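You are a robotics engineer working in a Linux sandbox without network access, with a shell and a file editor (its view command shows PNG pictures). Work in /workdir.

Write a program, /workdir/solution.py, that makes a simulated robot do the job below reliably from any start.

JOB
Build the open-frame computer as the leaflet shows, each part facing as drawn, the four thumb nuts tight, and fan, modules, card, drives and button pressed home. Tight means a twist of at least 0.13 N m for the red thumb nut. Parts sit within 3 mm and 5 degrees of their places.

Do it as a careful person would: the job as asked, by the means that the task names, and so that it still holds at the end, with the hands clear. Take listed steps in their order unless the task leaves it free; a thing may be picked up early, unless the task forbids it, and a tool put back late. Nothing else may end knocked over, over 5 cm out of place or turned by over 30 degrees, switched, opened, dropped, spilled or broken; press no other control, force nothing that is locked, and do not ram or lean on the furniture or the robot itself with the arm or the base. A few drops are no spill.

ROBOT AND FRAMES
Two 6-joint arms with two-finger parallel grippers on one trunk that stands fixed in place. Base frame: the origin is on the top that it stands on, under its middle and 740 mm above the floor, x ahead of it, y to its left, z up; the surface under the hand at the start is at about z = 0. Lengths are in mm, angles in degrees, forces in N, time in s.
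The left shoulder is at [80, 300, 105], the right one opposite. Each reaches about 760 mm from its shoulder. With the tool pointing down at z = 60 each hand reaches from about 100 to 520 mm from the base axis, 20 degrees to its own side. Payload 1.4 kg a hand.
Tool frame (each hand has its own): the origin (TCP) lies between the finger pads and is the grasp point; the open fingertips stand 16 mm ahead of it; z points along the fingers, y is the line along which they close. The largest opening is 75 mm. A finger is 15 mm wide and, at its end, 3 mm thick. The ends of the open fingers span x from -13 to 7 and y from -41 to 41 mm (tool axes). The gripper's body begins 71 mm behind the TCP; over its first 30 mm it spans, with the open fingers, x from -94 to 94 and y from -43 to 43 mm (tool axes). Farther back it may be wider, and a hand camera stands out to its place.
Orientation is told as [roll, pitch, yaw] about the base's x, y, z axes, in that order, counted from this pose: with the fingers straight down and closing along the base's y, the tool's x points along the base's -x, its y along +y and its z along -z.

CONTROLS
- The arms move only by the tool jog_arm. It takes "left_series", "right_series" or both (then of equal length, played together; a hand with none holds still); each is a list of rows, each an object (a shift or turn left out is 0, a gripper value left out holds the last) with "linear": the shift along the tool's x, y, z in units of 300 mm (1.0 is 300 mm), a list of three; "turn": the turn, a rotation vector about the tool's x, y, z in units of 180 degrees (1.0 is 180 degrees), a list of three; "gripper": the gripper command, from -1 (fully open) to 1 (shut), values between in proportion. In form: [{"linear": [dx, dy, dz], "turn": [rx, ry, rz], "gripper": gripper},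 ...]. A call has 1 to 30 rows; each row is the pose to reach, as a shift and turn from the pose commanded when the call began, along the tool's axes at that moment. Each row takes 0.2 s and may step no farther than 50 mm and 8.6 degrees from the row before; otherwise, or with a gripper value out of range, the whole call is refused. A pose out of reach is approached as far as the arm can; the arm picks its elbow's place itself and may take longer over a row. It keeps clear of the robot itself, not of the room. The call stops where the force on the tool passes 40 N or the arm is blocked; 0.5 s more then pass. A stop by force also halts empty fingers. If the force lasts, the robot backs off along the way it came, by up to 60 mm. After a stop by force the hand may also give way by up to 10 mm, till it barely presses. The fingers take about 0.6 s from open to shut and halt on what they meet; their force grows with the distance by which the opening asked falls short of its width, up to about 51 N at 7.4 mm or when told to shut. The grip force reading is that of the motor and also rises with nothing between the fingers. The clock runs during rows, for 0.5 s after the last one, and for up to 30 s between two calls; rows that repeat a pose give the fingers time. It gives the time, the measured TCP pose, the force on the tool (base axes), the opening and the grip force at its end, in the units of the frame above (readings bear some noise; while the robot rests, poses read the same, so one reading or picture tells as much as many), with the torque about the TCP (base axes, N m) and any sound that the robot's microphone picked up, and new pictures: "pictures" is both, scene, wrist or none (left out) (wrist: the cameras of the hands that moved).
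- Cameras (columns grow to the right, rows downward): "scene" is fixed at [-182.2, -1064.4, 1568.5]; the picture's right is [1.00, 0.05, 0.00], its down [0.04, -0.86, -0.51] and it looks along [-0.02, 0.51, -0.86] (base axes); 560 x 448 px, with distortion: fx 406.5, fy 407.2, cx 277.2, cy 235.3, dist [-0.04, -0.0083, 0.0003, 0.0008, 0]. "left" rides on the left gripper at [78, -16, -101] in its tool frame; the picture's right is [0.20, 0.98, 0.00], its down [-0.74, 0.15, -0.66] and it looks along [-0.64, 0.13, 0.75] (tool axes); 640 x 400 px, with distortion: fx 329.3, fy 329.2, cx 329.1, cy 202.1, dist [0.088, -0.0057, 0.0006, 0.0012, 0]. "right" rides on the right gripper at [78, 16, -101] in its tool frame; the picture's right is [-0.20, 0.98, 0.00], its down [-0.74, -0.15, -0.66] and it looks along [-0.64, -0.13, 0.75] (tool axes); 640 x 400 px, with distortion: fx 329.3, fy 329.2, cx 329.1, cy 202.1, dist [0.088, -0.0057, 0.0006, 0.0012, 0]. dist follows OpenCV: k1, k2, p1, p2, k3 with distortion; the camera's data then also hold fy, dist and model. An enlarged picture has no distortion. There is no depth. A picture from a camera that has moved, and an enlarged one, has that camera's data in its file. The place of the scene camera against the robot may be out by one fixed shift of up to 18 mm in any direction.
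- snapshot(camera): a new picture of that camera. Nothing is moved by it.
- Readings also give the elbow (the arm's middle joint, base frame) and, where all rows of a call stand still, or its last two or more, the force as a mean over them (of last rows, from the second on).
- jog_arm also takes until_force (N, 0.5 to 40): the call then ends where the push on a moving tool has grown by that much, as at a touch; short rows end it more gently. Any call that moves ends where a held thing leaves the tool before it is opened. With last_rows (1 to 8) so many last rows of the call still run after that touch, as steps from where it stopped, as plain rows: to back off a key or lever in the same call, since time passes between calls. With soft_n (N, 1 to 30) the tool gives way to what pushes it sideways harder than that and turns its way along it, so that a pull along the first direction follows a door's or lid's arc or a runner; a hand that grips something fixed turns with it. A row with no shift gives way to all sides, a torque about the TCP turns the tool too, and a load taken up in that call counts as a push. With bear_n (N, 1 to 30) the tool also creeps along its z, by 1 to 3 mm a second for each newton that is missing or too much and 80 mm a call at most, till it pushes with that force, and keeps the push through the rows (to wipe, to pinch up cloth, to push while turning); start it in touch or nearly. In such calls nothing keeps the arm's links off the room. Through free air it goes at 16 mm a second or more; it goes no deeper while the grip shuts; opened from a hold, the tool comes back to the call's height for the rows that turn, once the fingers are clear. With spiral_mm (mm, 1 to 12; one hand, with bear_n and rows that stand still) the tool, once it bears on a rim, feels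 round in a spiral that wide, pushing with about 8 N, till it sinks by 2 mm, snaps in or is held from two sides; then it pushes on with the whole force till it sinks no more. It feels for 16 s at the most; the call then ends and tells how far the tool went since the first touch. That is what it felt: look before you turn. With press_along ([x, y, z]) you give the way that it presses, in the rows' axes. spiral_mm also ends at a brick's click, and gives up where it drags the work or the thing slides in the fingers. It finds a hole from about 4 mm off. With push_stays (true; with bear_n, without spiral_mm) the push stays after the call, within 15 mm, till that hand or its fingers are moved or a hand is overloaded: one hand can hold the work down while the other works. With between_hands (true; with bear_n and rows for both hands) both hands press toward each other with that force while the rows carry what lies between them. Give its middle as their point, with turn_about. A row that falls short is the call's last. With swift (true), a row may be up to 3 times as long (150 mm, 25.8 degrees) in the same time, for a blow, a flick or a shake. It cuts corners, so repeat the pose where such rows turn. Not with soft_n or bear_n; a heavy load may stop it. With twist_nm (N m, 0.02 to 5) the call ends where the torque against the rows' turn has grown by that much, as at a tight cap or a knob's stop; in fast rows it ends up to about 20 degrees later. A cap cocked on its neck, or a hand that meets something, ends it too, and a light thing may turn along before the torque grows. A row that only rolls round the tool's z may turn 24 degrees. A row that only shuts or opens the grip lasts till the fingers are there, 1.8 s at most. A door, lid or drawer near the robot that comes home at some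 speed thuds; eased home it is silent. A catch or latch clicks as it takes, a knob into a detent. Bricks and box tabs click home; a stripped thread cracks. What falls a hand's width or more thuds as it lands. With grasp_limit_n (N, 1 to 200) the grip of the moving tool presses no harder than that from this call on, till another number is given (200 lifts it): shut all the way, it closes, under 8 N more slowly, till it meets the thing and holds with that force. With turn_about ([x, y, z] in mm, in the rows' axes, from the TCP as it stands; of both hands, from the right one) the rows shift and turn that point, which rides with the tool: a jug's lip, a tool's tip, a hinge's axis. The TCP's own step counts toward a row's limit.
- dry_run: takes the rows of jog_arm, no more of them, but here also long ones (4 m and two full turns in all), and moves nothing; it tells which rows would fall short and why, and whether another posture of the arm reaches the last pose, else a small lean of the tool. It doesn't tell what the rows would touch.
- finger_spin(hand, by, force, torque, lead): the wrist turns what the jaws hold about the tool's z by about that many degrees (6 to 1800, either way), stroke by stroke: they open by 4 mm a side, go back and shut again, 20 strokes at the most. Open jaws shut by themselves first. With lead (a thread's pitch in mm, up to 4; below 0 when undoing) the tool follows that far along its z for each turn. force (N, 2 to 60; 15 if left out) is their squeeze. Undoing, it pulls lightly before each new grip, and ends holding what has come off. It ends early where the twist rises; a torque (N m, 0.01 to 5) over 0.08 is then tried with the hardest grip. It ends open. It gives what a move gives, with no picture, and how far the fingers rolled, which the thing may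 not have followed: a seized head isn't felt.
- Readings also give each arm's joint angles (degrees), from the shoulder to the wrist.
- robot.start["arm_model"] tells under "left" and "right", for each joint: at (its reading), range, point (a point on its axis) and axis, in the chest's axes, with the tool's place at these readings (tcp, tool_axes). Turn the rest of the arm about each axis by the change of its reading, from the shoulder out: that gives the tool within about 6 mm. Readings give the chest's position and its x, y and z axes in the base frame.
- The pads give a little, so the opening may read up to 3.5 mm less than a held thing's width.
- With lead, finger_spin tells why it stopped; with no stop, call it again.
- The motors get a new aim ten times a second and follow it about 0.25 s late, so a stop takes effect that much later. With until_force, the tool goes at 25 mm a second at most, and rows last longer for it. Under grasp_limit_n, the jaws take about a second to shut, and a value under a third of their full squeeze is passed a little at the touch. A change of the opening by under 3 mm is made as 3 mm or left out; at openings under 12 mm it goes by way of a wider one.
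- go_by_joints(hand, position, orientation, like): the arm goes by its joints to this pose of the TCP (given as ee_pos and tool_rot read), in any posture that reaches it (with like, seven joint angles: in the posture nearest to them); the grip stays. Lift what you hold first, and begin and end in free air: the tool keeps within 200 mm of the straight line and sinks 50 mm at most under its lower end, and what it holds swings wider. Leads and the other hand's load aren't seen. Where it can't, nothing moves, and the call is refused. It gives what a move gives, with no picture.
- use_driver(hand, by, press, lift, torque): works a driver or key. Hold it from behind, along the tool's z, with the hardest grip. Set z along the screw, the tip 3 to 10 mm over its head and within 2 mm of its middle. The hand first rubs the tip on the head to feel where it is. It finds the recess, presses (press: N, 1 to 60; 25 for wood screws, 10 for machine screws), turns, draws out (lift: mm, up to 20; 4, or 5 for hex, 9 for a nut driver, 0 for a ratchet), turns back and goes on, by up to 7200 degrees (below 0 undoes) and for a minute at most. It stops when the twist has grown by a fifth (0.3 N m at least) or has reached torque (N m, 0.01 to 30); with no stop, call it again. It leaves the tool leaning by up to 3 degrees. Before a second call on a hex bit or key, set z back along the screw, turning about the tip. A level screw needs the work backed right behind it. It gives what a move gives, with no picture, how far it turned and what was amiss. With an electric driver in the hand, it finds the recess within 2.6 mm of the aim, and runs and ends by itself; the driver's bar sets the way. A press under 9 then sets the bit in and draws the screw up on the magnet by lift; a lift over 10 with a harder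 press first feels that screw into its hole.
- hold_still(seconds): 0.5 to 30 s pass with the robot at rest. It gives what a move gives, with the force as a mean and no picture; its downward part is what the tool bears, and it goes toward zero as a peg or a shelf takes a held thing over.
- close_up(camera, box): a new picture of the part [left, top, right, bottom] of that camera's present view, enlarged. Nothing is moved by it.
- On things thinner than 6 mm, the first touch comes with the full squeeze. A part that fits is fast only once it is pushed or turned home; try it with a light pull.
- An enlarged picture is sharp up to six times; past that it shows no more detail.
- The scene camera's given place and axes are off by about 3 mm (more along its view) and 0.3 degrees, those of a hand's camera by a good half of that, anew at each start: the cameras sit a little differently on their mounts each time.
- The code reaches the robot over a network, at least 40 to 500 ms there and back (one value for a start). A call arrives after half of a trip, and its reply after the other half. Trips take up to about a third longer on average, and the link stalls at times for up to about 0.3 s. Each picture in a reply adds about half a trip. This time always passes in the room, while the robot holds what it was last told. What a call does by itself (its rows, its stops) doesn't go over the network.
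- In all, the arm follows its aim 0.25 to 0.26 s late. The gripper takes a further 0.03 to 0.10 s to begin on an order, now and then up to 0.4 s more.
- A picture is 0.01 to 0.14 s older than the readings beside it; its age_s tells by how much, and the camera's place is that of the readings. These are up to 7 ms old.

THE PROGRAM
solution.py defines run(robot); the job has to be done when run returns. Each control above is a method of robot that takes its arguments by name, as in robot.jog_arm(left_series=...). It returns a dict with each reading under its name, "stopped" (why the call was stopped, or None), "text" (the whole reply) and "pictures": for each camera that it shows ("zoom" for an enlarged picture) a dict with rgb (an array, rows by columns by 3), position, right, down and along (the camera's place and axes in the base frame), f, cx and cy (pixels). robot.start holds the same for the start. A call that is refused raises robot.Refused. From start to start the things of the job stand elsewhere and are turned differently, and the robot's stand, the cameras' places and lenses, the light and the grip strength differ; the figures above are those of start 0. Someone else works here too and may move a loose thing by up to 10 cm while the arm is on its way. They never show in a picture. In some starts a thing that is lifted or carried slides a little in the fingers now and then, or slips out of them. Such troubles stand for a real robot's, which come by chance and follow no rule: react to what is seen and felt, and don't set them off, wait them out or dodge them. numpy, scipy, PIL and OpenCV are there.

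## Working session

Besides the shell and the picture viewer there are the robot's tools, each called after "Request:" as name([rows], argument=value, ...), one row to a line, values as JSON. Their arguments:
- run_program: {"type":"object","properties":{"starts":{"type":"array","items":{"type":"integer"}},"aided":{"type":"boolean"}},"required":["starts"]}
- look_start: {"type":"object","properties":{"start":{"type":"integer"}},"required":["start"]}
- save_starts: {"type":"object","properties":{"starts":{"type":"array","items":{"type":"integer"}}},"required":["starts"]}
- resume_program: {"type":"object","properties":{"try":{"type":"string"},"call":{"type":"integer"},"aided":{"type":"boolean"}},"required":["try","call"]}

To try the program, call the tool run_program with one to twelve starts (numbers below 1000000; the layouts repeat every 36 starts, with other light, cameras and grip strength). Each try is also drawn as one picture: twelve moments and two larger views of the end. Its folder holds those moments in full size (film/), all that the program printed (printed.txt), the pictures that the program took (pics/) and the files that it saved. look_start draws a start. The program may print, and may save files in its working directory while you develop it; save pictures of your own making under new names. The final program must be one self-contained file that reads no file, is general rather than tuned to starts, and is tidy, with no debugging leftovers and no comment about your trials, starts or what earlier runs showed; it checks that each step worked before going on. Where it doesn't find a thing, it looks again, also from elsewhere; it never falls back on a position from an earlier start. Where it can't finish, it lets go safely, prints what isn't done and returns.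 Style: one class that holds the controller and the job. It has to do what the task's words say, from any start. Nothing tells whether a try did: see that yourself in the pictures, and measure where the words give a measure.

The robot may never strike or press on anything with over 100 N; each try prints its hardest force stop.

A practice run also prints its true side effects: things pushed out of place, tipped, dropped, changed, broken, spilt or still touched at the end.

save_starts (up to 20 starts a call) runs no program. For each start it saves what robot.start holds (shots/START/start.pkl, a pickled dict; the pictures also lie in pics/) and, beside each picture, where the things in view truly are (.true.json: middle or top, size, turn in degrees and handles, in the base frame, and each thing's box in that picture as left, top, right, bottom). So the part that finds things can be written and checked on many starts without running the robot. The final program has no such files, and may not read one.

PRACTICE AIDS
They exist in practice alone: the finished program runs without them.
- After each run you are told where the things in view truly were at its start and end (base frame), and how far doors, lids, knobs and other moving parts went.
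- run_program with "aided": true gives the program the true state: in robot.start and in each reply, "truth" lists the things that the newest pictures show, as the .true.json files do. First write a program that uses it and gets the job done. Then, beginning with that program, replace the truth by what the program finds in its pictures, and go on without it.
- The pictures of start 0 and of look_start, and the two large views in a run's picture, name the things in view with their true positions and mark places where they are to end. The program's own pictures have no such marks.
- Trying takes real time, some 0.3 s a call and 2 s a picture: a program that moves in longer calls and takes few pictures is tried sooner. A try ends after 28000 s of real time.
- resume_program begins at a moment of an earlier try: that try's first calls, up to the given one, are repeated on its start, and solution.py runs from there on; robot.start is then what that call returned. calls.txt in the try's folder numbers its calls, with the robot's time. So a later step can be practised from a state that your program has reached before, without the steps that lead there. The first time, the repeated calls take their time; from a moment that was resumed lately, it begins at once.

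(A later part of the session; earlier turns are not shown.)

```bash
cd /workdir && cat src/c_vision.py src/c_wspot.py src/d_parts.py
```

```text
# ---------------------------------------------------------------- fitting models to pictures

MODEL_ERROR = .2
OPPONENT = np.array([[1 / 3, 1 / 3, 1 / 3], [1.1, -1.1, 0], [.55, .55, -1.1]])


def camera_pose(picture):
    u, _, v = np.linalg.svd(np.array([picture['right'], picture['down'], picture['along']]).T)
    return pose(u @ v, picture['position'])


def make_view(picture):
    """The picture without lens distortion."""
    rgb, f, centre = picture['rgb'], picture['f'], np.array([picture['cx'], picture['cy']])
    valid = np.ones(rgb.shape[:2], bool)
    if 'dist' in picture:
        height, width = valid.shape
        old = np.array([[f, 0, centre[0]], [0, picture['fy'], centre[1]], [0, 0, 1]])
        f, centre = f * 1.125, centre * 1.125 - [20, 6]
        new = np.array([[f, 0, centre[0]], [0, f, centre[1]], [0, 0, 1]])
        size = width + 40, height + 38
        x, y = cv2.initUndistortRectifyMap(old, np.array(picture['dist']), None, new, size, cv2.CV_32FC1)
        valid = (x > 0) & (y > 0) & (x < width - 1) & (y < height - 1)
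        rgb = cv2.remap(rgb, x, y, cv2.INTER_CUBIC, borderMode=cv2.BORDER_REPLICATE)
    valid[:3] = valid[-3:] = valid[:, :3] = valid[:, -3:] = False
    return Record(rgb=rgb, f=f, centre=centre, valid=valid, blurred={})


def project(view, X):
    return view.f * X[..., :2] / np.maximum(X[..., 2:], 1) + view.centre


def rays(view, pixels):
    d = np.c_[(pixels - view.centre) / view.f, np.ones(len(pixels))]
    return d / norm(d)[:, None]


def lookup(image, pixels):
    """The image at these pixels, its border standing for all that lies beyond."""
    index = np.clip(np.rint(pixels), 0, [image.shape[1] - 1, image.shape[0] - 1]).astype(int)
    return image[index[..., 1], index[..., 0]]


def cast(scene, directions, up):
    """Sends rays from the origin into a list of (shape, pose): range, what is hit, its shade and if that is unsure."""
    n = len(directions)
    ranges, hit, shiny = np.full(n, 1e5), np.full(n, -1), directions @ up > -.25
    shade = np.tile(np.array(COLOURS['wood'], float), (n, 1))
    for number, (model, T) in enumerate(scene):
        middle = apply(T, model.middle)
        along = directions @ middle
        k = np.flatnonzero((middle @ middle - along ** 2 < model.radius ** 2) & (along > -model.radius))
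        if not len(k):
            continue
        slope = (directions[k] @ T[:3, :3]).astype(np.float32) @ model.normals.T
        slope[slope == 0] = 1e-9
        t = (model.offsets + model.normals @ (T[:3, 3] @ T[:3, :3]).astype(np.float32)) / slope
        entering = np.where(slope < 0, t, -1e6)
        near = np.maximum.reduceat(entering, model.first, 1)
        near[(near > np.minimum.reduceat(np.where(slope > 0, t, 1e6), model.first, 1)) | (near < 0)] = 1e6
        closer = near.min(1) < ranges[k]
        k, near = k[closer], near[closer]
        solid = near.argmin(1)
        face = np.where(model.owner == solid[:, None], entering[closer], -1e7).argmax(1)
        light = .6 + .4 * np.clip(model.normals[face] @ (up @ T[:3, :3]), -.5, 1)
        ranges[k], hit[k] = near.min(1), number * 1000 + solid
        shiny[k] = (model.names[solid] == 'steel') | (slope[closer][np.arange(len(k)), face] > -.2)
        shade[k] = model.colours[solid] * light[:, None]
    return ranges, hit, shade, shiny


def visible_edges(view, model, M, others, most):
    """The edge points of the model at M (camera frame) that show, with the step in colour expected across each."""
    E = model.edges
    X, t = apply(M, E[:, :3]), E[:, 3:6] @ M[:3, :3].T
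    k = E[:, 6] != 0
    v = X[k] - t[k] * (X[k] * t[k]).sum(1)[:, None]
    d = norm(v)[:, None] + 1e-6
    sine = np.clip(E[k, 6:7] / d, -.9, .9)
    X[k] += E[k, 6:7] * (np.cross(t[k], v) * np.sqrt(1 - sine ** 2) - sine * v) / d
    u, tangent = project(view, X), t[:, :2] - X[:, :2] * t[:, 2:] / np.maximum(X[:, 2:], 1)
    k = np.flatnonzero((X[:, 2] > 15) & lookup(view.valid, u) & (norm(tangent) > .15))
    k = k[np.linspace(0, len(k) - 1, min(len(k), 3 * most)).astype(int)]
    u, X, n = u[k], X[k], np.c_[-tangent[k, 1], tangent[k, 0]] / norm(tangent[k])[:, None]
    side = n * max(1., view.f / 600)
    traced = cast([(model, M)] + others, rays(view, np.r_[u - side, u + side, u]), view.up)
    ranges, hit, shade, shiny = (a.reshape((3, len(k)) + a.shape[1:]) for a in traced)
    change = (np.log(shade[1] + 10) - np.log(shade[0] + 10)) @ OPPONENT.T
    g = np.flatnonzero((ranges[2] > norm(X) - .8) & (hit[:2] == E[k, 7]).any(0) & (norm(change) > .12)
                       & ((hit[0] != hit[1]) | model.sharp[E[k, 7].astype(int)]))
    cell = np.floor(u[g] / 3.5) @ [3, 3000] + np.rint(np.abs(n[g, 0]) * 2)
    g = g[np.sort(np.unique(cell, return_index=True)[1])]
    g = g[np.linspace(0, len(g) - 1, min(len(g), most)).astype(int)]
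    X, n = X[g], n[g]
    slope = view.f / X[:, 2:] * np.c_[n, -(n * X[:, :2]).sum(1) / X[:, 2]] @ M[:3, :3]
    return Record(u=u[g], n=n, change=change[g], shiny=shiny[:2].any(0)[g], crease=(hit[0] == hit[1])[g],
                  weight=E[k[g], 8], run=E[k[g], 9], depth=X[:, 2], J=np.c_[slope, np.cross(apply(inv(M), X), slope)])


def edge_candidates(view, e, reach, blur, count):
    """For each edge point, where picture edges cross its normal and how well each looks like the one expected."""
    if blur not in view.blurred:
        view.blurred[blur] = cv2.GaussianBlur(view.rgb.astype(np.float32), (0, 0), blur)
    step = max(.5, .6 * blur)
    offsets = np.arange(-np.ceil(reach / step) - 2, np.ceil(reach / step) + 3) * step
    P = e.u[:, None] + offsets[:, None] * e.n[:, None]
    along = np.c_[-e.n[:, 1], e.n[:, 0]][:, None] * max(1.5, 1.5 * blur)
    profile = sum(cv2.remap(view.blurred[blur], (P + a * along).astype(np.float32), None, cv2.INTER_LINEAR,
                            borderMode=cv2.BORDER_REPLICATE) for a in (-1, 0, 1)) / 3
    slope, offsets = norm(profile[:, 2:] - profile[:, :-2]), offsets[1:-1]
    h = int(np.ceil(1.6 * max(blur, .9) / step))
    logs = np.log(np.pad(profile, ((0, 0), (h, h), (0, 0)), 'edge') + 10) @ OPPONENT.T.astype(np.float32)
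    change = (logs[:, 2 * h:] - logs[:, :-2 * h])[:, 1:-1]
    size, expected, tint = norm(change) + 1e-6, norm(e.change)[:, None], norm(e.change[:, 1:])[:, None] + 1e-6
    cosine = np.einsum('nki,ni->nk', change, e.change) / size / expected
    tinted = np.einsum('nki,ni->nk', change[..., 1:], e.change[:, 1:]) / tint ** 2
    like = np.clip((cosine - .1) / .7, 0, 1)
    like = np.where(tint > .3, np.maximum(like * np.clip(.3 + 4 * tinted, .15, 1), np.clip(tinted / .45, 0, .9)), like)
    unsure = (e.shiny | e.crease)[:, None] | (expected < .45)
    like = np.maximum(like, .6 * unsure)
    faint = np.where(unsure, .08, np.clip(.25 * expected, .1, .3))
    peak = np.zeros(slope.shape, bool)
    peak[:, 1:-1] = (slope[:, 1:-1] > np.maximum(slope[:, :-2], 1.5 * step)) & (slope[:, 1:-1] >= slope[:, 2:])
    quality = like * size ** 2 / (size ** 2 + faint ** 2) * peak * lookup(view.valid, P[:, 1:-1])
    j = np.argsort(-quality * (1 - .3 * np.abs(offsets) / reach), 1)[:, :count]
    i, inner = np.arange(len(j))[:, None], np.clip(j, 1, len(offsets) - 2)
    a, b, c = slope[i, inner - 1], slope[i, inner], slope[i, inner + 1]
    return offsets[j] + step * np.clip(.5 * (a - c) / np.minimum(a - 2 * b + c, -1e-6), -.5, .5), quality[i, j]


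def weighted_slopes(view, e, trust):
    """Turns the edge points' offsets into information about the pose, given that each model edge is a little off."""
    runs = e.run == np.unique(e.run)[:, None]
    flaws = runs @ ((MODEL_ERROR * view.f / e.depth) ** 2 + .05) / runs.sum(1)
    shared = runs * trust
    return e.J.T * trust - (shared @ e.J).T / (shared.sum(1) + 1 / flaws) @ shared


def fit(view, model, prior, cov, others, rng):
    """The likeliest pose of the model in the camera frame, the share of its edges found, and the information matrix
    and vector that the view gives about a step from that pose."""
    M, stiffness, fine = prior, inv(cov), float(np.clip(view.f / 900, .7, 1.5))
    for attempt in range(6):
        e = visible_edges(view, model, M, others, 250 if attempt < 1 else 400)
        if len(e.u) < 8:
            return None
        J, away, weight = e.J, between(prior, M), e.weight * min(1., 120 / e.weight.sum())
        doubt = np.sqrt(np.percentile(((J @ cov) * J).sum(1), 85))
        reach = np.clip(2.8 * doubt, 4 * fine, 60 * fine)
        blur = fine if reach < 14 * fine else 2 * fine
        offsets, quality = edge_candidates(view, e, reach, blur, 4 if reach < 15 else 7)
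        steps, scales = np.zeros((1, 6)), np.geomspace(1.8 * fine, .7 * fine, 6)
        if doubt > 1.2 * fine:
            scale, tries = max(doubt / 5, 1.2 * fine), int(min(150 * doubt, 2500))
            steps = np.r_[steps, 1.2 * rng.standard_normal((tries, 6)) @ np.linalg.cholesky(cov).T]
            grid = np.linspace(-reach, reach, 61)[:, None]
            table = (quality[:, None] * np.exp(-.5 * ((grid - offsets[:, None]) / scale) ** 2)).max(2) * weight[:, None]
            table[:, [0, -1]] = 0
            cells = np.clip(np.rint((steps @ J.T + reach) * 30 / reach), 0, 60).astype(int)
            merit = table[np.arange(len(J)), cells].sum(1) - .25 * ((steps + away) @ stiffness * (steps + away)).sum(1)
            steps, scales = steps[np.argsort(-merit)[:10]], np.geomspace(1.3 * scale, max(fine, scale / 3), 8)
        slop = .7 * MODEL_ERROR * view.f / e.depth
        for scale in scales:
            errors, variance = offsets - (steps @ J.T)[..., None], scale ** 2 + slop ** 2
            belief = quality * np.exp(-.5 * errors ** 2 / variance[:, None])
            total = belief.sum(2)
            trust = weight * total / (total + .15) / variance
            info = (J.T * trust[:, None]) @ J
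            pull = (trust * (belief * errors).sum(2) / (total + 1e-9)) @ J - (steps + away) @ stiffness
            steps = steps + np.linalg.solve(info + stiffness, pull[..., None])[..., 0]
        best = (belief.max(2) @ weight - .25 * ((steps + away) @ stiffness * (steps + away)).sum(1)).argmax()
        M, moved = nudge(M, steps[best]), J @ steps[best]
        if len(steps) == 1 and np.abs(moved).max() < 1.5 * fine:
            break
        cov = inv(stiffness + info[best] / (30 if len(steps) > 1 else 5))
    found = (quality * np.exp(-.5 * ((offsets - moved[:, None]) / np.hypot(1.1 * fine, slop)[:, None]) ** 2)).max(1)
    seen = (belief * offsets).sum(2)[best] / (total[best] + 1e-9) - moved
    weighted = weighted_slopes(view, e, trust[best])
    step, score, count = between(prior, M), found @ weight / weight.sum(), e.weight.sum()
    return Record(M=M, step=step, info=weighted @ J, pull=weighted @ seen, score=score, count=count,
                  good=score > .33 + 2 / count and step @ stiffness @ step < 60)


# ---------------------------------------------------------------- spotting parts by their colours

# Brightness and two tints against the table's colour, and how widely each of the three scatters.
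TONES = dict(wood=(-.1, 0, 0, .3, .06, .11), black=(-1.15, -.23, -.46, .33, .09, .13),
             hole=(-1.3, -.24, -.48, .4, .09, .13), grey=(-.35, -.25, -.48, .33, .05, .08),
             steel=(-.1, -.23, -.44, .42, .08, .11), plate=(.25, -.26, -.5, .3, .05, .07),
             white=(.3, -.23, -.44, .33, .05, .09), cream=(.4, -.22, -.36, .25, .05, .08),
             pcb=(-.47, -.85, -.46, .33, .22, .1), green=(-.22, -.97, -.24, .25, .2, .09),
             blue=(-.8, -.78, -1.28, .45, .24, .27), purple=(-.2, .1, -.97, .33, .11, .16),
             red=(-.96, 1.25, .55, .42, .33, .3), orange=(-.09, .37, .66, .33, .11, .25),
             yellow=(.2, -.12, .6, .25, .08, .2), teal=(-.9, -.38, -.58, .36, .18, .15))
OUTLOOKS = np.array([(np.sqrt(1 - z * z) * np.cos(2.4 * k), np.sqrt(1 - z * z) * np.sin(2.4 * k), z)
                     for k, z in enumerate(np.linspace(.2, .995, 48))])
SAMPLES = 120
CHART = np.stack(np.meshgrid(np.arange(0, 900, 5), np.arange(-900, 900, 5), 0), -1)[:, :, 0]
CONVINCING = .27


def pattern(kind, key, places=(EYE,), stand=None, load=()):
    """How parts of a kind may rest: the colour that marks them, their poses over a point of the table, their stand,
    and the shapes and poses of what lies on them."""
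    members = [(SHAPES[kind], place) for place in places] + ([(SHAPES[stand], EYE)] if stand else []) + list(load)
    corners = np.concatenate([apply(place, model.hull) for model, place in members])
    return Record(kind=kind, key=list(TONES).index(key), places=places, stand=stand, members=members, portraits=None,
                  middle=(corners.min(0) + corners.max(0)) / 2, radius=norm(np.ptp(corners, axis=0)) / 2)


DELIVERED = [pattern('frame', 'black', [at(z=PLATE_Z)]), pattern('board', 'pcb', [at(z=21.6)], 'board_stand'),
             pattern('card', 'green', [at(-1.2, 0, 4)], 'card_stand'),
             pattern('drive', 'blue', [at(20, 0, 4), at(-20, 0, 4)], 'drive_stand'),
             pattern('module', 'purple', [at(0, 18.9, 4), at(0, -18.9, 4)], 'module_stand'),
             pattern('sink', 'black'), pattern('fan', 'white'), pattern('chip', 'yellow', [at(z=14)], 'chip_stand'),
             pattern('button', 'green'), pattern('nut', 'red'), pattern('spacer', 'white')]
LEFT_OVER = ([pattern('drive', 'blue', [at(x, 0, 4)], 'drive_stand') for x in (20, -20)]
             + [pattern('module', 'purple', [at(0, y, 4)], 'module_stand') for y in (18.9, -18.9)])
FALLEN = ([pattern('board', 'pcb', [at(z=1.6)]), pattern('chip', 'yellow')]
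          + [pattern(kind, key, [lie]) for kind, key in zip(LYING, ('white', 'red', 'black', 'purple', 'black', 'blue'))
             for lie in LYING[kind]])


def portraits(sought):
    """For each outlook on a pattern: points on and round it, and the colours that show there."""
    if sought.portraits is None:
        rng, distance = np.random.default_rng(0), 250 + sought.radius
        grid = np.linspace(-1.15, 1.15, 64) * sought.radius
        aims = np.array([(x, y, distance) for y in grid for x in grid])
        aims, rows = aims / norm(aims)[:, None], []
        for outlook in OUTLOOKS:
            camera = pose(Rotation.align_vectors([-outlook], [[0, 0, 1]])[0].as_matrix(),
                          sought.middle + distance * outlook)
            scene = [(model, inv(camera) @ place) for model, place in sought.members]
            ranges, hit, _, _ = cast(scene, aims, camera[2, :3])
            colours = np.array([0 if h < 0 else list(TONES).index(sought.members[h // 1000][0].names[h % 1000])
                                for h in hit])
            away, nearest = distance_transform_edt(hit.reshape(64, 64) < 0, return_indices=True)
            points = apply(camera, aims * ranges.reshape(64, 64)[tuple(nearest)].reshape(-1, 1))
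            useful = ((away == 0) | (away > 1.5) & (away < 6)).ravel()
            chance = useful * np.maximum(np.bincount(colours[useful])[colours], 20) ** -.6
            rows.append(np.c_[points, colours][rng.choice(len(aims), SAMPLES, p=chance / chance.sum())])
        sought.portraits = np.array(rows, np.float32)
    return sought.portraits


def colour_maps(tones):
    """For each colour and pixel, how well the two agree, from 0 to 1. The last map is for any ground."""
    table = np.array(list(TONES.values()), np.float32)
    maps = [1 / (1 + (((tones - row[:3]) ** 2 @ row[3:] ** -2) / 6) ** 2) for row in table]
    grounds = [maps[list(TONES).index(ground)] for ground in ('wood', 'plate', 'pcb', 'grey')]
    return np.array(maps + [np.max(grounds, 0)])


def likeness(view, sought, M, raised):
    """For poses of a pattern in the camera frame: the share of it in view, and how well its colours agree there."""
    eyes = -np.einsum('nij,ni->nj', M[:, :3, :3], M[:, :3, 3]) - sought.middle
    rows, M = portraits(sought)[(eyes @ OUTLOOKS.T).argmax(1)], M.astype(np.float32)
    X, colours = rows[..., :3] @ M[:, :3, :3].transpose(0, 2, 1) + M[:, None, :3, 3], rows[..., 3].astype(int)
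    u, v = (np.clip(X[..., axis] * (float(view.f) / np.maximum(X[..., 2], 1)) + float(view.centre[axis] + .5), 0,
                    view.open.shape[1 - axis] - 1).astype(int) for axis in (0, 1))
    shown, cells = view.open[v, u], colours + len(TONES) * np.arange(len(M))[:, None]
    agreeing = shown * view.maps[colours - raised * (colours == 0), v, u]
    whole, seen, agreed = (np.bincount(cells.ravel(), np.ravel(weights), len(M) * len(TONES)).reshape(len(M), -1)
                           for weights in (np.ones(cells.shape), shown, agreeing))
    weights, key = seen + 25 * (np.arange(len(TONES)) == sought.key), sought.key
    share = np.minimum(seen[:, 1:].sum(1) / whole[:, 1:].sum(1).clip(1), 1.3 * seen[:, key] / whole[:, key].clip(1))
    return share, np.exp((weights * np.log((agreed + .1) / (seen + 1) + .03)).sum(1) / weights.sum(1))


def on_table(points):
    return (points[..., 0] > -20) & (points[..., 0] < 700) & (np.abs(points[..., 1]) < 860)


def spot(view, camera, sought, rng, raised=False):
    """Sightings, best first: poses at which a pattern would give the colours of the view. It rests on the table or,
    if raised, at any height and slant on other things."""
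    radius, back, marks = sought.radius, inv(camera), portraits(sought).reshape(-1, 4)
    marks = marks[marks[:, 3] == sought.key, :3]
    marked = view.unexplained & (view.maps[sought.key] > .5)
    _, blobs, stats, _ = cv2.connectedComponentsWithStats(marked.astype(np.uint8))
    v, u = np.nonzero((blobs > 0) & (stats[blobs, 4] > 5))
    if not len(u):
        return []
    chance = stats[blobs[v, u], 4] ** (-.3 if radius > 100 else -.7)
    k = rng.choice(len(u), min(4000 if radius > 25 else 1200, 400 + 4 * len(u)), p=chance / chance.sum())
    sight, marks = rays(view, np.c_[u[k], v[k]]) @ camera[:3, :3].T, marks[rng.integers(len(marks), size=len(k))]
    yaws, heights = rng.uniform(0, 2 * np.pi, len(k)), raised * rng.uniform(5, 45, len(k))
    hits = camera[:3, 3] + sight * (marks[:, 2:] + heights[:, None] - camera[2, 3]) / sight[:, 2:]
    centres = hits[:, :2] @ [1, 1j] - marks[:, :2] @ [1, 1j] * np.exp(1j * yaws)

    def poses(guesses):
        T = np.tile(EYE, (len(guesses), 1, 1))
        T[:, :3, :3], T[:, :3, 3] = Rotation.from_euler('xyz', guesses[:, 3:]).as_matrix(), guesses[:, :3]
        return T

    def merit(guesses):
        share, agreement = likeness(view, sought, back @ poses(guesses), raised)
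        likely = on_table(guesses[:, :2]) & (guesses[:, 2] > -3) & (guesses[:, 2] < 75) & (norm(guesses[:, 3:5]) < .7)
        return agreement * np.minimum(share / (.45 if radius > 100 else .7), 1) * likely

    guesses, best = np.c_[centres.real, centres.imag, heights, 0 * yaws, 0 * yaws, yaws], []
    merits = merit(guesses)
    while len(best) < 12 and merits.max() > .2:
        best.append(guesses[merits.argmax()])
        alike = (radius < 25) | (np.cos(guesses[:, 5] - best[-1][5]) > .8)
        merits[alike & (norm(guesses[:, :2] - best[-1][:2]) < .4 * radius + 4)] = 0
    if not best:
        return []
    best, slant = np.array(best), raised * (radius > 25)
    for scale in np.geomspace(.14, .012, 20 if raised else 9):
        steps = rng.normal(0, scale, (len(best), 30, 6)) * (np.arange(30) > 0)[:, None]
        trials = best[:, None] + steps * [radius, radius, 0, slant, slant, 1.3]
        trials[..., :3] += .7 * raised * steps[..., 2:3] * (trials[..., :3] - camera[:3, 3])
        merits = merit(trials.reshape(-1, 6)).reshape(-1, 30)
        best = trials[np.arange(len(best)), merits.argmax(1)]
    return sorted((Record(sought=sought, T=T, agreement=agreement, raised=raised)
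                   for agreement, T in zip(merits.max(1), poses(best))), key=lambda sighting: -sighting.agreement)


# ---------------------------------------------------------------- how each part is handled

PAD = 9.
BACK = 40.
NUT_OPENING = 29.
LONGEST_STROKE = 204
PITCH = .7
TIGHT = .28
ANY_YAW = range(0, 360, 15)
SQUARE = range(0, 360, 90)
LEANS = range(-60, 61, 10)
SKEWS = np.array([0, 4, -4, 8, -8, 12, -12])


def grips(width, yaws, spots, leans, cost=0.):
    """Tool poses in a part's frame that put the pads on these spots and close across its y turned by each yaw."""
    return [(at(x, y, z + 4 * np.sin(lean * DEG) ** 2, yaw, lean) @ DOWN @ at(z=-PAD), width,
             cost + np.hypot(x, y) / 20)
            for yaw in yaws for x, y, z in spots for lean in leans]


def slab_grips(width, yaw, along, heights):
    """Grips on the faces of an upright slab, from above, from its ends and from below."""
    spots = [(u, heights[-1], range(-70, 71, 10)) for u in along]
    spots += [(u, heights[0], range(140, 221, 20)) for u in along[::2]]
    spots += [(u, z, np.sign(u) * np.arange(30, 131, 20)) for u in (along[0], along[-1]) for z in heights[1:-1]]
    return [(at(yaw=yaw) @ at(u, 0, z, 0, lean) @ at(yaw=flip) @ DOWN @ at(z=-PAD), width, abs(u) / 20)
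            for u, z, leans in spots for lean in leans for flip in (0, 180)]


def rescue_grips(kind, width, along, height):
    """Grips with the fingertips across a part that has fallen over."""
    spots, leans = [(u, 0, height) for u in along], range(-60, 61, 5 * len(along))
    return [(inv(lie) @ T, width, 0) for lie in LYING[kind] for T, _, _ in grips(width, (0, 180), spots, leans)]


def part(usual, turns, play, rise, mouth, rest=0., push=4., weight=0., stands=True, yields=None, rescue=()):
    """turns: the yaws that look alike; play: room beside each finger; rise: the lift that frees it; mouth and rest: its
    height over its seat when it starts to go in and when it lies there loose; push: the force that seats it;
    stands: whether it can be put down on the table; yields: the axis about which fingers that come askew turn it."""
    tools, widths, costs = map(np.array, zip(*usual, *rescue))
    pads, skews = (tools @ at(z=PAD))[:, :3, 3], [at(**{yields: angle}) for angle in SKEWS] if yields else [EYE]
    askew = np.array([[pose(p=pad) @ skew @ pose(p=-pad) @ tool for skew in skews] for pad, tool in zip(pads, tools)])
    return Record(grips=tools, askew=askew, widths=widths, costs=costs, aside=(norm(pads[:, :2]) > 13) & (push > 20),
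                  turns=np.array([at(yaw=yaw) for yaw in turns]), round=len(turns) > 4, play=play, rise=rise,
                  mouth=mouth, rest=rest, push=push, snaps=push > 20, weight=weight, stands=stands, yields=yields,
                  rescue=np.arange(len(tools)) >= len(usual))


PARTS = dict(
    spacer=part(grips(13, ANY_YAW, [(0, 0, 11)], LEANS), ANY_YAW, 8, STUD, STUD,
                rescue=rescue_grips('spacer', 13, [0], 8)),
    board=part(grips(43, (0, 180), [(2, 63.8, 12)], range(-30, 31, 10), -3), [0], 6, 20, STUD - 16,
               weight=3, stands=False),
    nut=part(grips(18, ANY_YAW, [(0, 0, 14.5)], LEANS), ANY_YAW, 8, 13, 12.4, 5,
             rescue=rescue_grips('nut', 18, [0], 10)),
    chip=part(grips(32, SQUARE, [(0, 0, 8.5)], range(-25, 26, 5)), [0], 8, 10, 2.7, push=2, stands=False),
    sink=part(grips(56, (0, 180), [(0, 0, 22)], LEANS) + grips(55, (90, 270), [(0, 0, 23)], LEANS, .5),
              (0, 180), 8, 15, 15, weight=1.5, yields='yaw'),
    fan=part([(at(yaw=yaw) @ T, width, cost) for yaw in SQUARE for T, width, cost in
              grips(56, [0], [(0, 0, 10), (-16, 0, 10), (16, 0, 10)], range(-45, 46, 5))],
             SQUARE, 8, 12, 5.4, 1.5, 26, .4, yields='yaw'),
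    module=part(slab_grips(6.6, 0, range(-54, 55, 18), (17, 22, 26)), [0], 7, 14, 7.2, 5.5, 30, .3, False, 'roll',
                rescue_grips('module', 33.7, (-25, 0, 25), 7.5)),
    card=part(slab_grips(18, 90, range(-54, 55, 18), (26, 42, 58)), [0], 9, 18, 10, 5.4, 30, 2.2, False, 'pitch',
              rescue_grips('card', 70.5, (-10, 10), 9)),
    button=part(grips(27, ANY_YAW, [(0, 0, 23.3)], LEANS), ANY_YAW, 8, 14, 13.2, 1.2, 28,
                rescue=rescue_grips('button', 27, [0], 14)),
    drive=part(slab_grips(6.8, 90, range(-24, 25, 12), (18, 40, 64, 88)), [0], 7, 26, 24, 7, 30, .7, False, 'pitch',
               rescue_grips('drive', 70, (-12, 0, 12), 7.5)),
)

STEPS = ([('spacer', 'frame', at(BOARD_X + x, y)) for x, y in HOLES] + [('board', 'frame', at(BOARD_X, 0, 17.6))]
         + [('nut', 'board', at(*hole)) for hole in HOLES[:2]]
         + [('chip', 'board', at(*SOCKET, 3)), ('sink', 'board', at(*SOCKET, 7.7))]
         + [('nut', 'board', at(*post, 13.7)) for post in POSTS] + [('fan', 'sink', at(z=29.6))]
         + [('module', 'board', at(*slot)) for slot in SLOTS] + [('card', 'board', at(*CARD_SLOT))]
         + [('button', 'frame', at(*RING, 3))] + [('drive', 'frame', at(*bay)) for bay in BAYS[::-1]])
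HOSTS = {'frame', 'board'}
KIT = Counter(['frame'] + [kind for kind, _, _ in STEPS])


def mouth_height(kind, seat):
    """How high over its seat a part starts to go in; two of the studs are short."""
    return PARTS[kind].mouth - 4 * (kind == 'spacer' and (seat[0, 3] - BOARD_X) * seat[1, 3] < 0)


def need(condition, trouble):
    if not condition:
        raise RuntimeError(trouble)


def among(thing, things):
    return any(thing is one for one in things)


def cheapest(costs, extra, patience=400):
    """The index and the whole cost of the best entry, working out the dear extra cost only where it matters."""
    best = np.unravel_index(0, costs.shape), np.inf
    for flat in np.argsort(costs, None)[:patience]:
        k = np.unravel_index(flat, costs.shape)
        if costs[k] + .3 >= best[1]:
            break
        best = min(best, (k, costs[k] + extra(*k)), key=lambda entry: entry[1])
    return best


def gap(room, centres, radii):
    """The narrowest gap between balls and the boxes and balls of a room, up to 30 mm."""
    least, middle = min(30, (cdist(centres, room.centres) - radii[:, None] - room.radii).min()), centres.mean(0)
    near = (norm(np.maximum(np.abs(middle @ room.turns + room.shifts) - room.halves, 0))
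            < (norm(centres - middle) + radii).max() + least)
    outside = np.abs(centres @ room.turns[near] + room.shifts[near, None]) - room.halves[near, None]
    return (norm(np.maximum(outside, 0)) + np.minimum(outside.max(-1), 0) - radii).min(initial=least)


@functools.cache
def hand_gaps(kind):
    """The gap between the hands when the left holds a part with one grip (rows) and the right with another."""
    part = PARTS[kind]
    balls = hand_balls(0, 1)
    telling = (balls[:, 3] > 13) | np.isin(balls[:, 2], (14.5, -3, -21, -49))
    left, right = (np.array([apply(T, hand_balls(width, side)[telling, :3])
                             for T, width in zip(part.grips, part.widths)])
                   for side in (1, -1))
    radii = balls[telling, 3] + np.clip(-balls[telling, 2] / 8, 0, 12)
    distances = (cdist(right.reshape(-1, 3), hand).reshape(len(right), len(radii), -1) for hand in left)
    return np.array([(each - radii - radii[:, None]).min((1, 2)) for each in distances])
```

```bash
cd /workdir && cat src/f_find.py src/g_plan.py
```

```text
    # ------------------------------------------------------------ finding the parts

    def missing(self):
        return list(KIT - Counter(thing.kind for thing in self.things))

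    def read_colours(self, view):
        """Judges the view's colours against the table's. Returns whether the table's colour is known."""
        arm, camera, (height, width) = view.arm, self.camera(view.arm), view.valid.shape
        v, u = np.mgrid[1:height:3, 1:width:3]
        sight = rays(view, np.c_[u.ravel(), v.ravel()])
        down = sight @ camera[:3, :3].T
        masks = (cast(self.scene(view)[:2], sight, view.up)[1] >= 0,
                 on_table(camera[:3, 3] - down * camera[2, 3] / np.minimum(down[:, 2:], -1e-3)))
        grown = (cv2.dilate(mask.reshape(u.shape).astype(np.uint8), np.ones((3, 3))) for mask in masks)
        hands, table = (cv2.resize(mask, (width, height)) > 0 for mask in grown)
        view.open = view.valid & ~hands
        view.unexplained = view.open & table
        tones = np.log(cv2.GaussianBlur(view.rgb.astype(np.float32), (0, 0), .6) + 10) @ OPPONENT.T.astype(np.float32)
        wood = tones[view.unexplained & (tones[..., 1] > .12) & (tones[..., 2] > .2)]
        if len(wood) > 5000:
            arm.woods.append(np.median(wood, 0))
        if arm.woods:
            view.maps = colour_maps(tones - np.median(arm.woods[-1:] * (len(arm.woods) // 2) + arm.woods, 0))
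        return bool(arm.woods)

    def examine(self, view, sighting, place, turn=EYE):
        """Fits the edges of a part that has been spotted. The fit's merit is 0 unless it is convincing."""
        sought, T, back = sighting.sought, sighting.T, inv(self.camera(view.arm))
        model, W = SHAPES[sought.kind], T @ place @ turn
        flat = pose(T[:3, :3], W[:3, 3])
        H, eye, A = self.sensitivity(view.arm, flat), inv(back @ flat)[:3, 3], adjoint(inv(W) @ flat)
        doubt = np.sqrt(np.diag(H @ self.cov @ H.T))
        tilt = np.array(TILT.get(sought.kind, (.15, .15))) + 4 * sighting.raised
        depth = doubt[2] / norm(eye) + .04 * sighting.raised
        shifts = np.eye(3) * (.05 * model.radius + 1.5) ** 2 + np.outer(eye, eye) * depth ** 2
        cov = A @ block_diag(shifts, np.diag((np.r_[tilt + .4, 5] * DEG + doubt[3:]) ** 2)) @ A.T
        others = self.scene(view)[:2] + [(one, back @ T @ there) for one, there in sought.members if there is not place]
        found = fit(view, model, back @ W, cov, others, self.rng)
        self.note('spotted', view, (sought.kind, sighting.agreement, found, W))
        merit = 0 if found is None or found.count < 15 else found.score * sighting.agreement
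        if merit < CONVINCING or not found.good or found.score < .42:
            self.hints += [Record(kind=sought.kind, merit=merit, point=W[:3, 3])] * bool(merit > .7 * CONVINCING)
            return Record(merit=0.)
        found.merit, found.cov = merit, cov
        found.freedom = A @ spread([40, 40, .4 + 20 * sighting.raised], [*tilt * (1 + sighting.raised), 15]) @ A.T
        return found

    def recognise(self, view, sighting, place):
        """Takes a spotted part whose edges fit for a known thing or a new one. Returns the thing, or None."""
        arm, kind, W, stand = view.arm, sighting.sought.kind, sighting.T @ place, sighting.sought.stand
        turns = PARTS[kind].turns if kind in PARTS else [EYE]
        unmatched = [thing for thing in self.all_of(kind) if thing.holder is None and not among(thing, view.matched)]
        known, turn = min(unmatched, key=lambda thing: norm(thing.T[:3, 3] - W[:3, 3]), default=None), EYE
        if known is not None and W[2, 2] >= .7:
            turn = min(turns, key=lambda turn: norm(between(known.T, W @ turn)[3:]))
        found = self.examine(view, sighting, place, turn)
        if not found.merit:
            return None
        if known is not None:
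            prior, H = self.expect(arm, known)
            step, room = between(prior, found.M), H @ self.cov @ H.T + inv(found.info + inv(found.cov)) + spread(.7, .5)
            step[5] *= len(turns) < 5
            if step @ inv(room) @ step > 35:
                if norm(step[:3]) < 18 + .1 * known.shape.radius and norm(step[3:]) < 12 * DEG:
                    self.cov += self.upset(None if known.placed else known, arm)
                else:
                    known = None
        if known is None:
            known = self.add_thing(kind, W @ turn, found.freedom)
        self.learn(view, known, found)
        known.merit, known.stand = min(known.merit + found.merit, 1.2), stand and (stand, place)
        return known

    def explain(self, view, camera, members):
        """Keeps the search off the part of a view that these shapes fill."""
        hull = np.concatenate([apply(inv(camera) @ T, model.hull) for model, T in members])
        if hull[:, 2].max() > 20:
            outline = cv2.convexHull(project(view, hull[hull[:, 2] > 20]).astype(np.int32))
            view.unexplained &= cv2.fillConvexPoly(np.zeros(view.open.shape, np.uint8), outline, 1) == 0

    def discover(self, view, patterns, patience=2, known=()):
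        """Finds things in a wide view by their colours, apart from those that are known."""
        if not self.read_colours(view):
            return
        view.matched = []
        for thing in known:
            self.explain(view, self.camera(view.arm), [(thing.shape, thing.T)])
        for kind in dict.fromkeys(sought.kind for sought in patterns):
            camera, found, failed = self.camera(view.arm), [], []
            sightings = [one for sought in patterns if sought.kind == kind
                         for one in spot(view, camera, sought, self.rng)]
            for sighting in sorted(sightings, key=lambda one: -one.agreement):
                sought, T, count = sighting.sought, sighting.T, len(view.matched)
                steps = [between(T, other) for other, tried in failed if tried is sought]
                steps = [step for step in steps if abs(step[5]) < .3 or sought.radius < 25]
                if sighting.agreement < .45 or len(failed) >= patience:
                    break
                if (any(norm(between(T, other)[:3]) < 1.2 * sought.radius for other, _ in found)
                        or any(norm(step[:3]) < .15 * sought.radius for step in steps)):
                    continue
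                for place in sought.places:
                    sighting.T = level(self.camera(view.arm) @ inv(camera) @ T)
                    view.matched += filter(None, [self.recognise(view, sighting, place)])
                (found if len(view.matched) > count else failed).append((T, sought))
                if len(view.matched) > count:
                    self.explain(view, camera, [(model, T @ place) for model, place in sought.members])
            self.weed(view, kind)

    def seek(self, view, kind, patterns):
        """Looks for a part that has gone astray, however and on whatever it has come to rest."""
        def vacant(sighting):
            return [place for place in sighting.sought.places
                    if all(norm((sighting.T @ place - self.where(thing))[:3, 3]) > 13 for thing in view.matched)]

        if not self.read_colours(view):
            return
        camera, view.matched = self.camera(view.arm), self.all_of(kind)
        for thing in view.matched:
            self.explain(view, camera, [(thing.shape, self.where(thing))])
        sightings = [one for sought in patterns + FALLEN if sought.kind == kind
                     for raised in (False, True)[:1 + (not sought.stand)]
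                     for one in spot(view, camera, sought, self.rng, raised)[:3] if one.agreement > .4 and vacant(one)]
        fits = [self.examine(view, one, vacant(one)[0]) for one in sightings]
        if any(fitted.merit for fitted in fits):
            best, fitted = max(zip(sightings, fits), key=lambda pair: pair[1].merit * (1 - .15 * pair[0].raised))
            best.T = camera @ fitted.M @ inv(best.sought.places[0]) if best.raised else best.T
            found = list(filter(None, [self.recognise(view, best, place) for place in vacant(best)]))
            if found and not self.confirm(found[0]):
                self.things = [thing for thing in self.things if not among(thing, found)]
            view.matched = self.all_of(kind)
            self.weed(view, kind)

    def confirm(self, thing):
        """Looks at a thing from elsewhere. Returns whether it is made out."""
        for _ in range(2):
            arm = self.overlook(apply(thing.T, thing.shape.middle), 150 + thing.shape.radius)
            if arm is not None:
                self.look(arm, self.by_size())
                if self.inspect(arm, thing, 30):
                    return True
        return False

    def weed(self, view, kind):
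        """Drops the least convincing things of a kind where they overlap or are too many."""
        def doubtfulness(thing):
            return -thing.merit - 9 * (thing.holder is not None or thing.placed and kind != 'frame')

        for thing in self.all_of(kind):
            X = apply(inv(self.camera(view.arm)) @ self.where(thing), thing.shape.hull)
            in_view = X[:, 2].min() > 20 and lookup(view.open, project(view, X)).mean() > .9
            if in_view and not among(thing, view.matched):
                thing.merit *= .6
        kept = []
        for thing in sorted(self.all_of(kind), key=doubtfulness):
            apart = all(norm(self.where(thing)[:3, 3] - self.where(one)[:3, 3]) > 13 for one in kept)
            if apart and len(kept) < KIT[kind]:
                kept.append(thing)
            else:
                self.things = [one for one in self.things if one is not thing]

    def add_stands(self):
        """Puts a stand under each part that has lately been seen to rest on one."""
        for thing in [thing for thing in self.things if thing.stand]:
            (kind, place), thing.stand = thing.stand, None
            self.things = [other for other in self.things if other.kind != kind]
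            self.add_thing(kind, level(thing.T @ inv(place)), spread([3, 3, .3], [.15, .15, 2]))

    def chart(self, view):
        """Adds to a map of the table where a view shows paper and where wood."""
        X = apply(inv(self.camera(view.arm)), CHART)
        paper = view.open * (view.maps[list(TONES).index('white')] - view.maps[0])
        self.paper += lookup(paper, project(view, X)) * (X[..., 2] > 20)

    def add_leaflet(self):
        """Puts the leaflet, an obstacle, where the map shows paper along its foot and wood round it."""
        foot = np.arange(-200, 201, 10) - 96j
        probes = np.r_[foot + 8j, foot + 24j, foot - 10j,
                       [side * x - 85j for side in (-1, 1) for x in range(218, 260, 4)]]
        signs, best = np.where(np.arange(len(probes)) < 2 * len(foot), 1, -1), np.array([580., 0, -90])

        def fittest(guesses):
            points = (guesses[:, :2] @ [1, 1j])[:, None] + np.exp(1j * guesses[:, 2:] * DEG) * probes
            cells = np.stack([points.real, points.imag + 900], -1) / 5
            return guesses[(lookup(np.tanh(self.paper), cells) @ signs).argmax()]

        for reach in ([130, 600, 40], [15, 60, 5]):
            best = fittest(np.array([fittest(best + self.rng.uniform(-1, 1, (2000, 3)) * reach) for _ in range(20)]))
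        self.add_thing('leaflet', at(*best[:2], 0, best[2]), spread(0, 0))

    def survey(self, arm, roll, phase=0.):
        """Sweeps the camera over the arm's half of the table and yields its views."""
        for swing in (np.arange(-100, 101, 28.5) + phase) * arm.side * np.sign(roll):
            reach = 285 - 45 * (abs(swing) > 60)
            T = arm.home @ at(yaw=swing) @ at(reach, 0, 75, 0, -16) @ at(yaw=roll * arm.side) @ DOWN
            if self.travel(arm, self.solve(arm, T)):
                yield self.take(arm)

    def overlook(self, point, height=230):
        """Takes a camera to some place from which it looks down on a point. Returns its arm, or None."""
        for arm in sorted(self.free_arms(), key=lambda arm: norm(arm.home[:3, 3] - point) * self.rng.uniform(1, 1.3)):
            q, distance, sight = self.vantages(arm, point)
            room = self.obstacles(arm)
            costs = np.abs(distance - height) / 60 + 3 * sight[:, 2] + self.rng.random(len(q))
            for k in np.argsort(costs)[:30]:
                high = self.frames(arm, q[k])[6, 2, 3] > height / 2 + 15
                if high and self.clearance(arm, q[k], arm.width, room)[0] > 28:
                    if self.travel(arm, q[k]):
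                        return arm
                    break

    def search(self, kinds):
        """Looks again till all things of these kinds are known: where one was last seen, where something like one has
        shown, and everywhere."""
        def wanted():
            return [kind for kind in self.missing() if kind in kinds]

        def glance(point):
            arm = self.overlook(point)
            return [] if arm is None else [self.take(arm)]

        def hinted():
            for _ in range(3):
                hints = [hint for hint in self.hints if hint.kind in wanted()
                         and all(norm(self.where(thing)[:3, 3] - hint.point) > 25 for thing in self.all_of(hint.kind))]
                if hints:
                    point = max(hints, key=lambda hint: hint.merit).point
                    yield from glance(point)
                    self.hints = [hint for hint in self.hints if norm(hint.point - point) > 40]

        def views():
            for spread_out in (0, 0, 50, 80, 80, 120, 120) if self.last_seen is not None else ():
                yield from glance(np.r_[self.last_seen[:2, 3] + self.rng.normal(0, spread_out, 2), 10])
            yield from hinted()
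            for arm, roll in itertools.product(self.free_arms(), (-50, 20, 95)):
                self.park(self.partner(arm))
                yield from self.survey(arm, roll, self.rng.uniform(-14, 14))
            yield from hinted()

        patterns = [sought for sought in DELIVERED + LEFT_OVER
                    if sum(thing.placed for thing in self.all_of(sought.kind)) + len(sought.places) <= KIT[sought.kind]]
        for view in views() if wanted() else ():
            if self.last_seen is None:
                self.discover(view, patterns)
            else:
                self.seek(view, wanted()[0], patterns)
            if not wanted():
                break
        self.hints = []
        self.add_stands()

    def follow_frame(self):
        """Finds the frame again after it has been moved, and takes all that is on it along."""
        frame = self.all_of('frame')[0]
        old, load = frame.T, [thing for thing in self.things if thing.placed and thing is not frame]
        sought = pattern('frame', 'black', [at(z=PLATE_Z)], None,
                         [(thing.shape, inv(level(old)) @ thing.T) for thing in load])
        self.things = [thing for thing in self.things if not thing.placed]
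        for spread_out in (0, 30, 60, 60, 90, 90):
            if self.all_of('frame'):
                break
            arm = self.overlook(old[:3, 3] + self.rng.normal(0, [spread_out, spread_out, 0]))
            if arm is not None:
                self.discover(self.take(arm), [sought], 4)
        found = self.all_of('frame')
        for thing in load if found else ():
            self.restart(thing, found[0].T @ inv(old) @ thing.T, spread(1, .5))
        self.things += load + [frame] * (not found)

    def free_arms(self):
        return [arm for arm in self.arms if arm.held is None]

    def draw_map(self, views):
        """Goes through the views twice: first for the frame and the board, which cannot be mistaken for anything else
        while the arms' errors are still unknown, and then for the rest."""
        for first in (True, False):
            known = list(self.things)
            for view in (Record(**dict(vars(kept), blurred={})) for kept in views):
                self.note_reading(view.arm, chain(view.arm.home, view.read)[6])
                view.arm.cmd = view.cmd
                self.discover(view, [sought for sought in DELIVERED if (sought.kind in HOSTS) == first], 2, known)
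                if view.arm.woods and not first:
                    self.chart(view)
        self.add_leaflet()

    def begin(self):
        for arm in self.arms:
            self.sync(arm)
            self.calibrate_mount(arm)
            self.slide(arm, at(-50, 0, 45) @ self.tool(arm), 15)
            self.set_fingers(arm, 0)
            self.park(arm)
        views = []
        for arm in self.arms:
            views += [*self.survey(arm, -85), *self.survey(arm, 85)]
            self.park(arm)
        self.draw_map(views + [self.take(arm) for arm in self.arms])
        self.search(KIT)
    # ------------------------------------------------------------ choosing grips and ways

    def reach_cost(self, arm, tools, lift):
        """How hard it is to reach tool poses, back off from them and lift from them."""
        stops = np.stack([tools, tools @ at(z=-BACK), at(z=lift) @ tools])
        slack = self.slack(arm, self.solve(arm, stops)).min(0)
        return np.where(slack > 2.5, 3 * np.exp(-np.maximum(slack, 0) / 7), np.inf)

    def crowding(self, arm, tool, width, room, push=0.):
        """What it costs to work this close to other things, and to push here, for which the command lies far beyond."""
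        q = self.solve(arm, np.array([tool, tool @ at(z=-BACK / 2), tool @ at(z=-BACK)]))
        least = self.clearance(arm, q, width, room, wary=True).min()
        hindrance = 0
        if push:
            pushing = q[0] + push * self.thrust(arm, q[0], tool[:3, 3])
            hindrance = np.clip(-self.balls(arm, pushing, width)[2][0] / 4, 0, 8)
        if least > 0:
            return 3 * np.exp(-least / 2) + hindrance
        return 3 - least + hindrance if least > -8 and self.clearance(arm, q, width, room).min() > 0 else np.inf

    def opening(self, thing, width, putting=False):
        return np.minimum(width + 2 * (3.5 if putting else PARTS[thing.kind].play), OPEN)

    def all_grips(self, thing):
        """The grips on a thing, the one with which it is held as it has come to be."""
        tools = PARTS[thing.kind].grips.copy()
        if thing.holder is not None:
            tools[thing.holder.grip] = inv(thing.T)
        return tools

    def station(self, thing, T, putting):
        """The costs of taking a thing from T, or putting it there, for each arm (rows) and grip, and a function that
        tells for one of them what crowding adds, and which way round the thing is best put or how the hand comes."""
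        part, rooms = PARTS[thing.kind], [self.obstacles(arm, [(thing, T)], parked=True) for arm in self.arms]
        tools = T @ (part.turns @ self.all_grips(thing)[:, None] if putting else part.askew)
        unfit, lift = part.rescue != (T[2, 2] < .7), part.mouth + 18 if putting else part.rise + 5
        costs = np.array([self.reach_cost(arm, tools, lift) for arm in self.arms])
        costs += (part.costs / 2 + 4 * putting * part.aside + 5 * (1 + tools[:, 0, 2, 2]))[:, None]
        costs += 10 * part.rescue[:, None] if putting else np.abs(SKEWS[:tools.shape[1]]) * .8 + 60 * unfit[:, None]

        @functools.cache
        def crowded(side, k):
            arm, room, width = self.arms[side], rooms[side], self.opening(thing, part.widths[k], putting)
            push, poses = part.push * (putting and part.snaps and not part.aside[k]), at(z=2) @ tools[k]
            (turn,), cost = cheapest(costs[side, k], lambda turn: self.crowding(arm, poses[turn], width, room, push))
            added = np.inf if cost == np.inf else cost - costs[side, k].min()
            return added, part.turns[turn] if putting else part.askew[k, turn]

        return costs.min(2) + thing.shunned, crowded

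    def outset(self, thing):
        """As station, for a thing where it is now."""
        if thing.holder is None:
            return self.station(thing, thing.T, False)
        costs = np.full((2, len(PARTS[thing.kind].grips)), np.inf)
        costs[int(thing.holder.side < 0), thing.holder.grip] = 0
        return costs, lambda side, k: (0, EYE)

    def carriage(self, taking, putting):
        """The best arm and grip for two stations, and its cost."""
        def extra(side, k):
            cost = taking[1](side, k)[0]
            return cost + putting[1](side, k)[0] if cost < np.inf else cost

        (side, k), cost = cheapest(taking[0] + putting[0], extra)
        return Record(cost=cost, holds=[(self.arms[side], k)], spot=None)

    def free_spots(self, thing, lie=EYE):
        """Random places on the table with room for a thing that lies like this."""
        room, hull = self.obstacles(self.arms[0], [(thing, None)], parked=True), apply(at(z=31) @ lie, thing.shape.hull)
        spots = [at(x, y, 0, yaw) for x, y, yaw in self.rng.uniform([120, -450, 0], [450, 450, 360], (500, 3))]
        return np.array([T for T in spots if gap(room, T[None, :3, 3] + [0, 0, 90], np.array([60.])) > 0
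                         and gap(room, apply(T, hull), np.zeros(len(hull))) >= 29.9][:200]).reshape(-1, 4, 4)

    def relay(self, thing, taking, putting):
        """The best way to a spot on the table from which the thing can be taken on with another grip or arm.
        What has fallen over is set down at a slant from which it rights itself."""
        part, spots = PARTS[thing.kind], self.free_spots(thing)
        slanted = spots @ (at(z=2, pitch=18) if part.rescue[taking[0].min(0).argmin()] else EYE)
        tools = slanted[:, None] @ self.all_grips(thing)
        there = np.stack([self.reach_cost(arm, tools, 25) + 5 * (1 + tools[..., 2, 2]) for arm in self.arms], 1)
        alike = cdist((part.turns[:, None] @ part.grips).reshape(-1, 16), part.grips.reshape(-1, 16)).argmin(1)
        first = taking[0][:, alike.reshape(len(part.turns), -1)].min(1)
        ways = {}

        def extra(s):
            ways[s] = self.carriage(taking, self.station(thing, slanted[s], True))
            return ways[s].cost + self.carriage(self.station(thing, spots[s], False), putting).cost - costs[s]

        costs = (there + first).min((1, 2)) + (there + putting[0]).min((1, 2))
        (s,), cost = cheapest(costs, extra, 8)
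        return Record(cost=cost + 4, holds=ways[s].holds if cost < np.inf else [], spot=slanted[s])

    def meeting(self, thing, left, right):
        """The best pose in the air at which both arms can hold a thing with these grips, and its cost."""
        part, grips, count = PARTS[thing.kind], self.all_grips(thing)[[left, right]], 5000
        poses = np.tile(EYE, (count, 1, 1))
        poses[:, :3, :3] = Rotation.random(count, self.rng).as_matrix()
        middles = self.rng.uniform([220, -90, 190], [440, 90, 340], (count, 3))
        poses[:, :3, 3] = middles - poses[:, :3, :3] @ thing.shape.middle
        costs = sum(self.reach_cost(arm, poses @ grip, 0) for arm, grip in zip(self.arms, grips))
        widths = self.opening(thing, part.widths[[left, right]])

        def extra(k):
            q = [self.solve(arm, poses[k] @ grip) for arm, grip in zip(self.arms, grips)]
            rooms = [self.obstacles(arm, [(thing, poses[k])], other=(q[1 - side], widths[1 - side]))
                     for side, arm in enumerate(self.arms)]
            return sum(map(self.crowding, self.arms, poses[k] @ grips, widths, rooms))

        (k,), cost = cheapest(costs, extra, 6)
        return poses[k], cost

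    def passage(self, thing, taking, putting):
        """The best chain of hands and grips that pass a thing on in the air."""
        part, gaps = PARTS[thing.kind], hand_gaps(thing.kind)
        own = part.costs / 4 + 10 * part.rescue
        passing = np.where(gaps > 2, 4 + 5 * np.exp(-np.maximum(gaps, 0) / 12) + own + own[:, None], np.inf)
        first, last, known = taking[0].copy(), putting[0].copy(), set()
        for _ in range(300):
            layers = [first]
            for _ in range(3):
                layers.append(np.array([(passing + layers[-1][1]).min(1), (passing.T + layers[-1][0]).min(1)]))
            totals = np.array(layers[1:]) + last
            count, side, k = np.unravel_index(totals.argmin(), totals.shape)
            if totals.min() == np.inf:
                break
            holds = [(side, k)]
            for layer in layers[count::-1]:
                side, k = 1 - side, ((passing.T if side else passing)[k] + layer[1 - side]).argmin()
                holds.insert(0, (side, k))
            pairs = [(a[1], b[1]) if a[0] == 0 else (b[1], a[1]) for a, b in zip(holds, holds[1:])]
            checks = [(first, holds[0], lambda *hold: taking[1](*hold)),
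                      (last, holds[-1], lambda *hold: putting[1](*hold))]
            checks += [(passing, pair, lambda *pair: self.meeting(thing, *pair)[::-1]) for pair in pairs]
            checks = [(costs, index, check) for costs, index, check in checks if (id(costs), index) not in known]
            if not checks:
                return Record(cost=totals.min(), holds=[(self.arms[side], k) for side, k in holds], spot=None)
            costs, index, check = checks[0]
            known.add((id(costs), index))
            extra = check(*index)[0]
            costs[index] += max(extra - 1.5, 0) if costs is passing else extra
        return Record(cost=np.inf)

    def best_way(self, things, goal):
        """Which of these things to take to the goal, and how."""
        stations = [(thing, self.outset(thing), self.station(thing, goal, True)) for thing in things]
        ways = [(self.carriage(taking, putting), thing) for thing, taking, putting in stations]
        if min(way.cost for way, _ in ways) > (9 if PARTS[things[0].kind].stands else 14):
            detour = self.relay if PARTS[things[0].kind].stands else self.passage
            ways += [(detour(*station), station[0]) for station in stations]
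        return min(ways, key=lambda way: way[0].cost)
```

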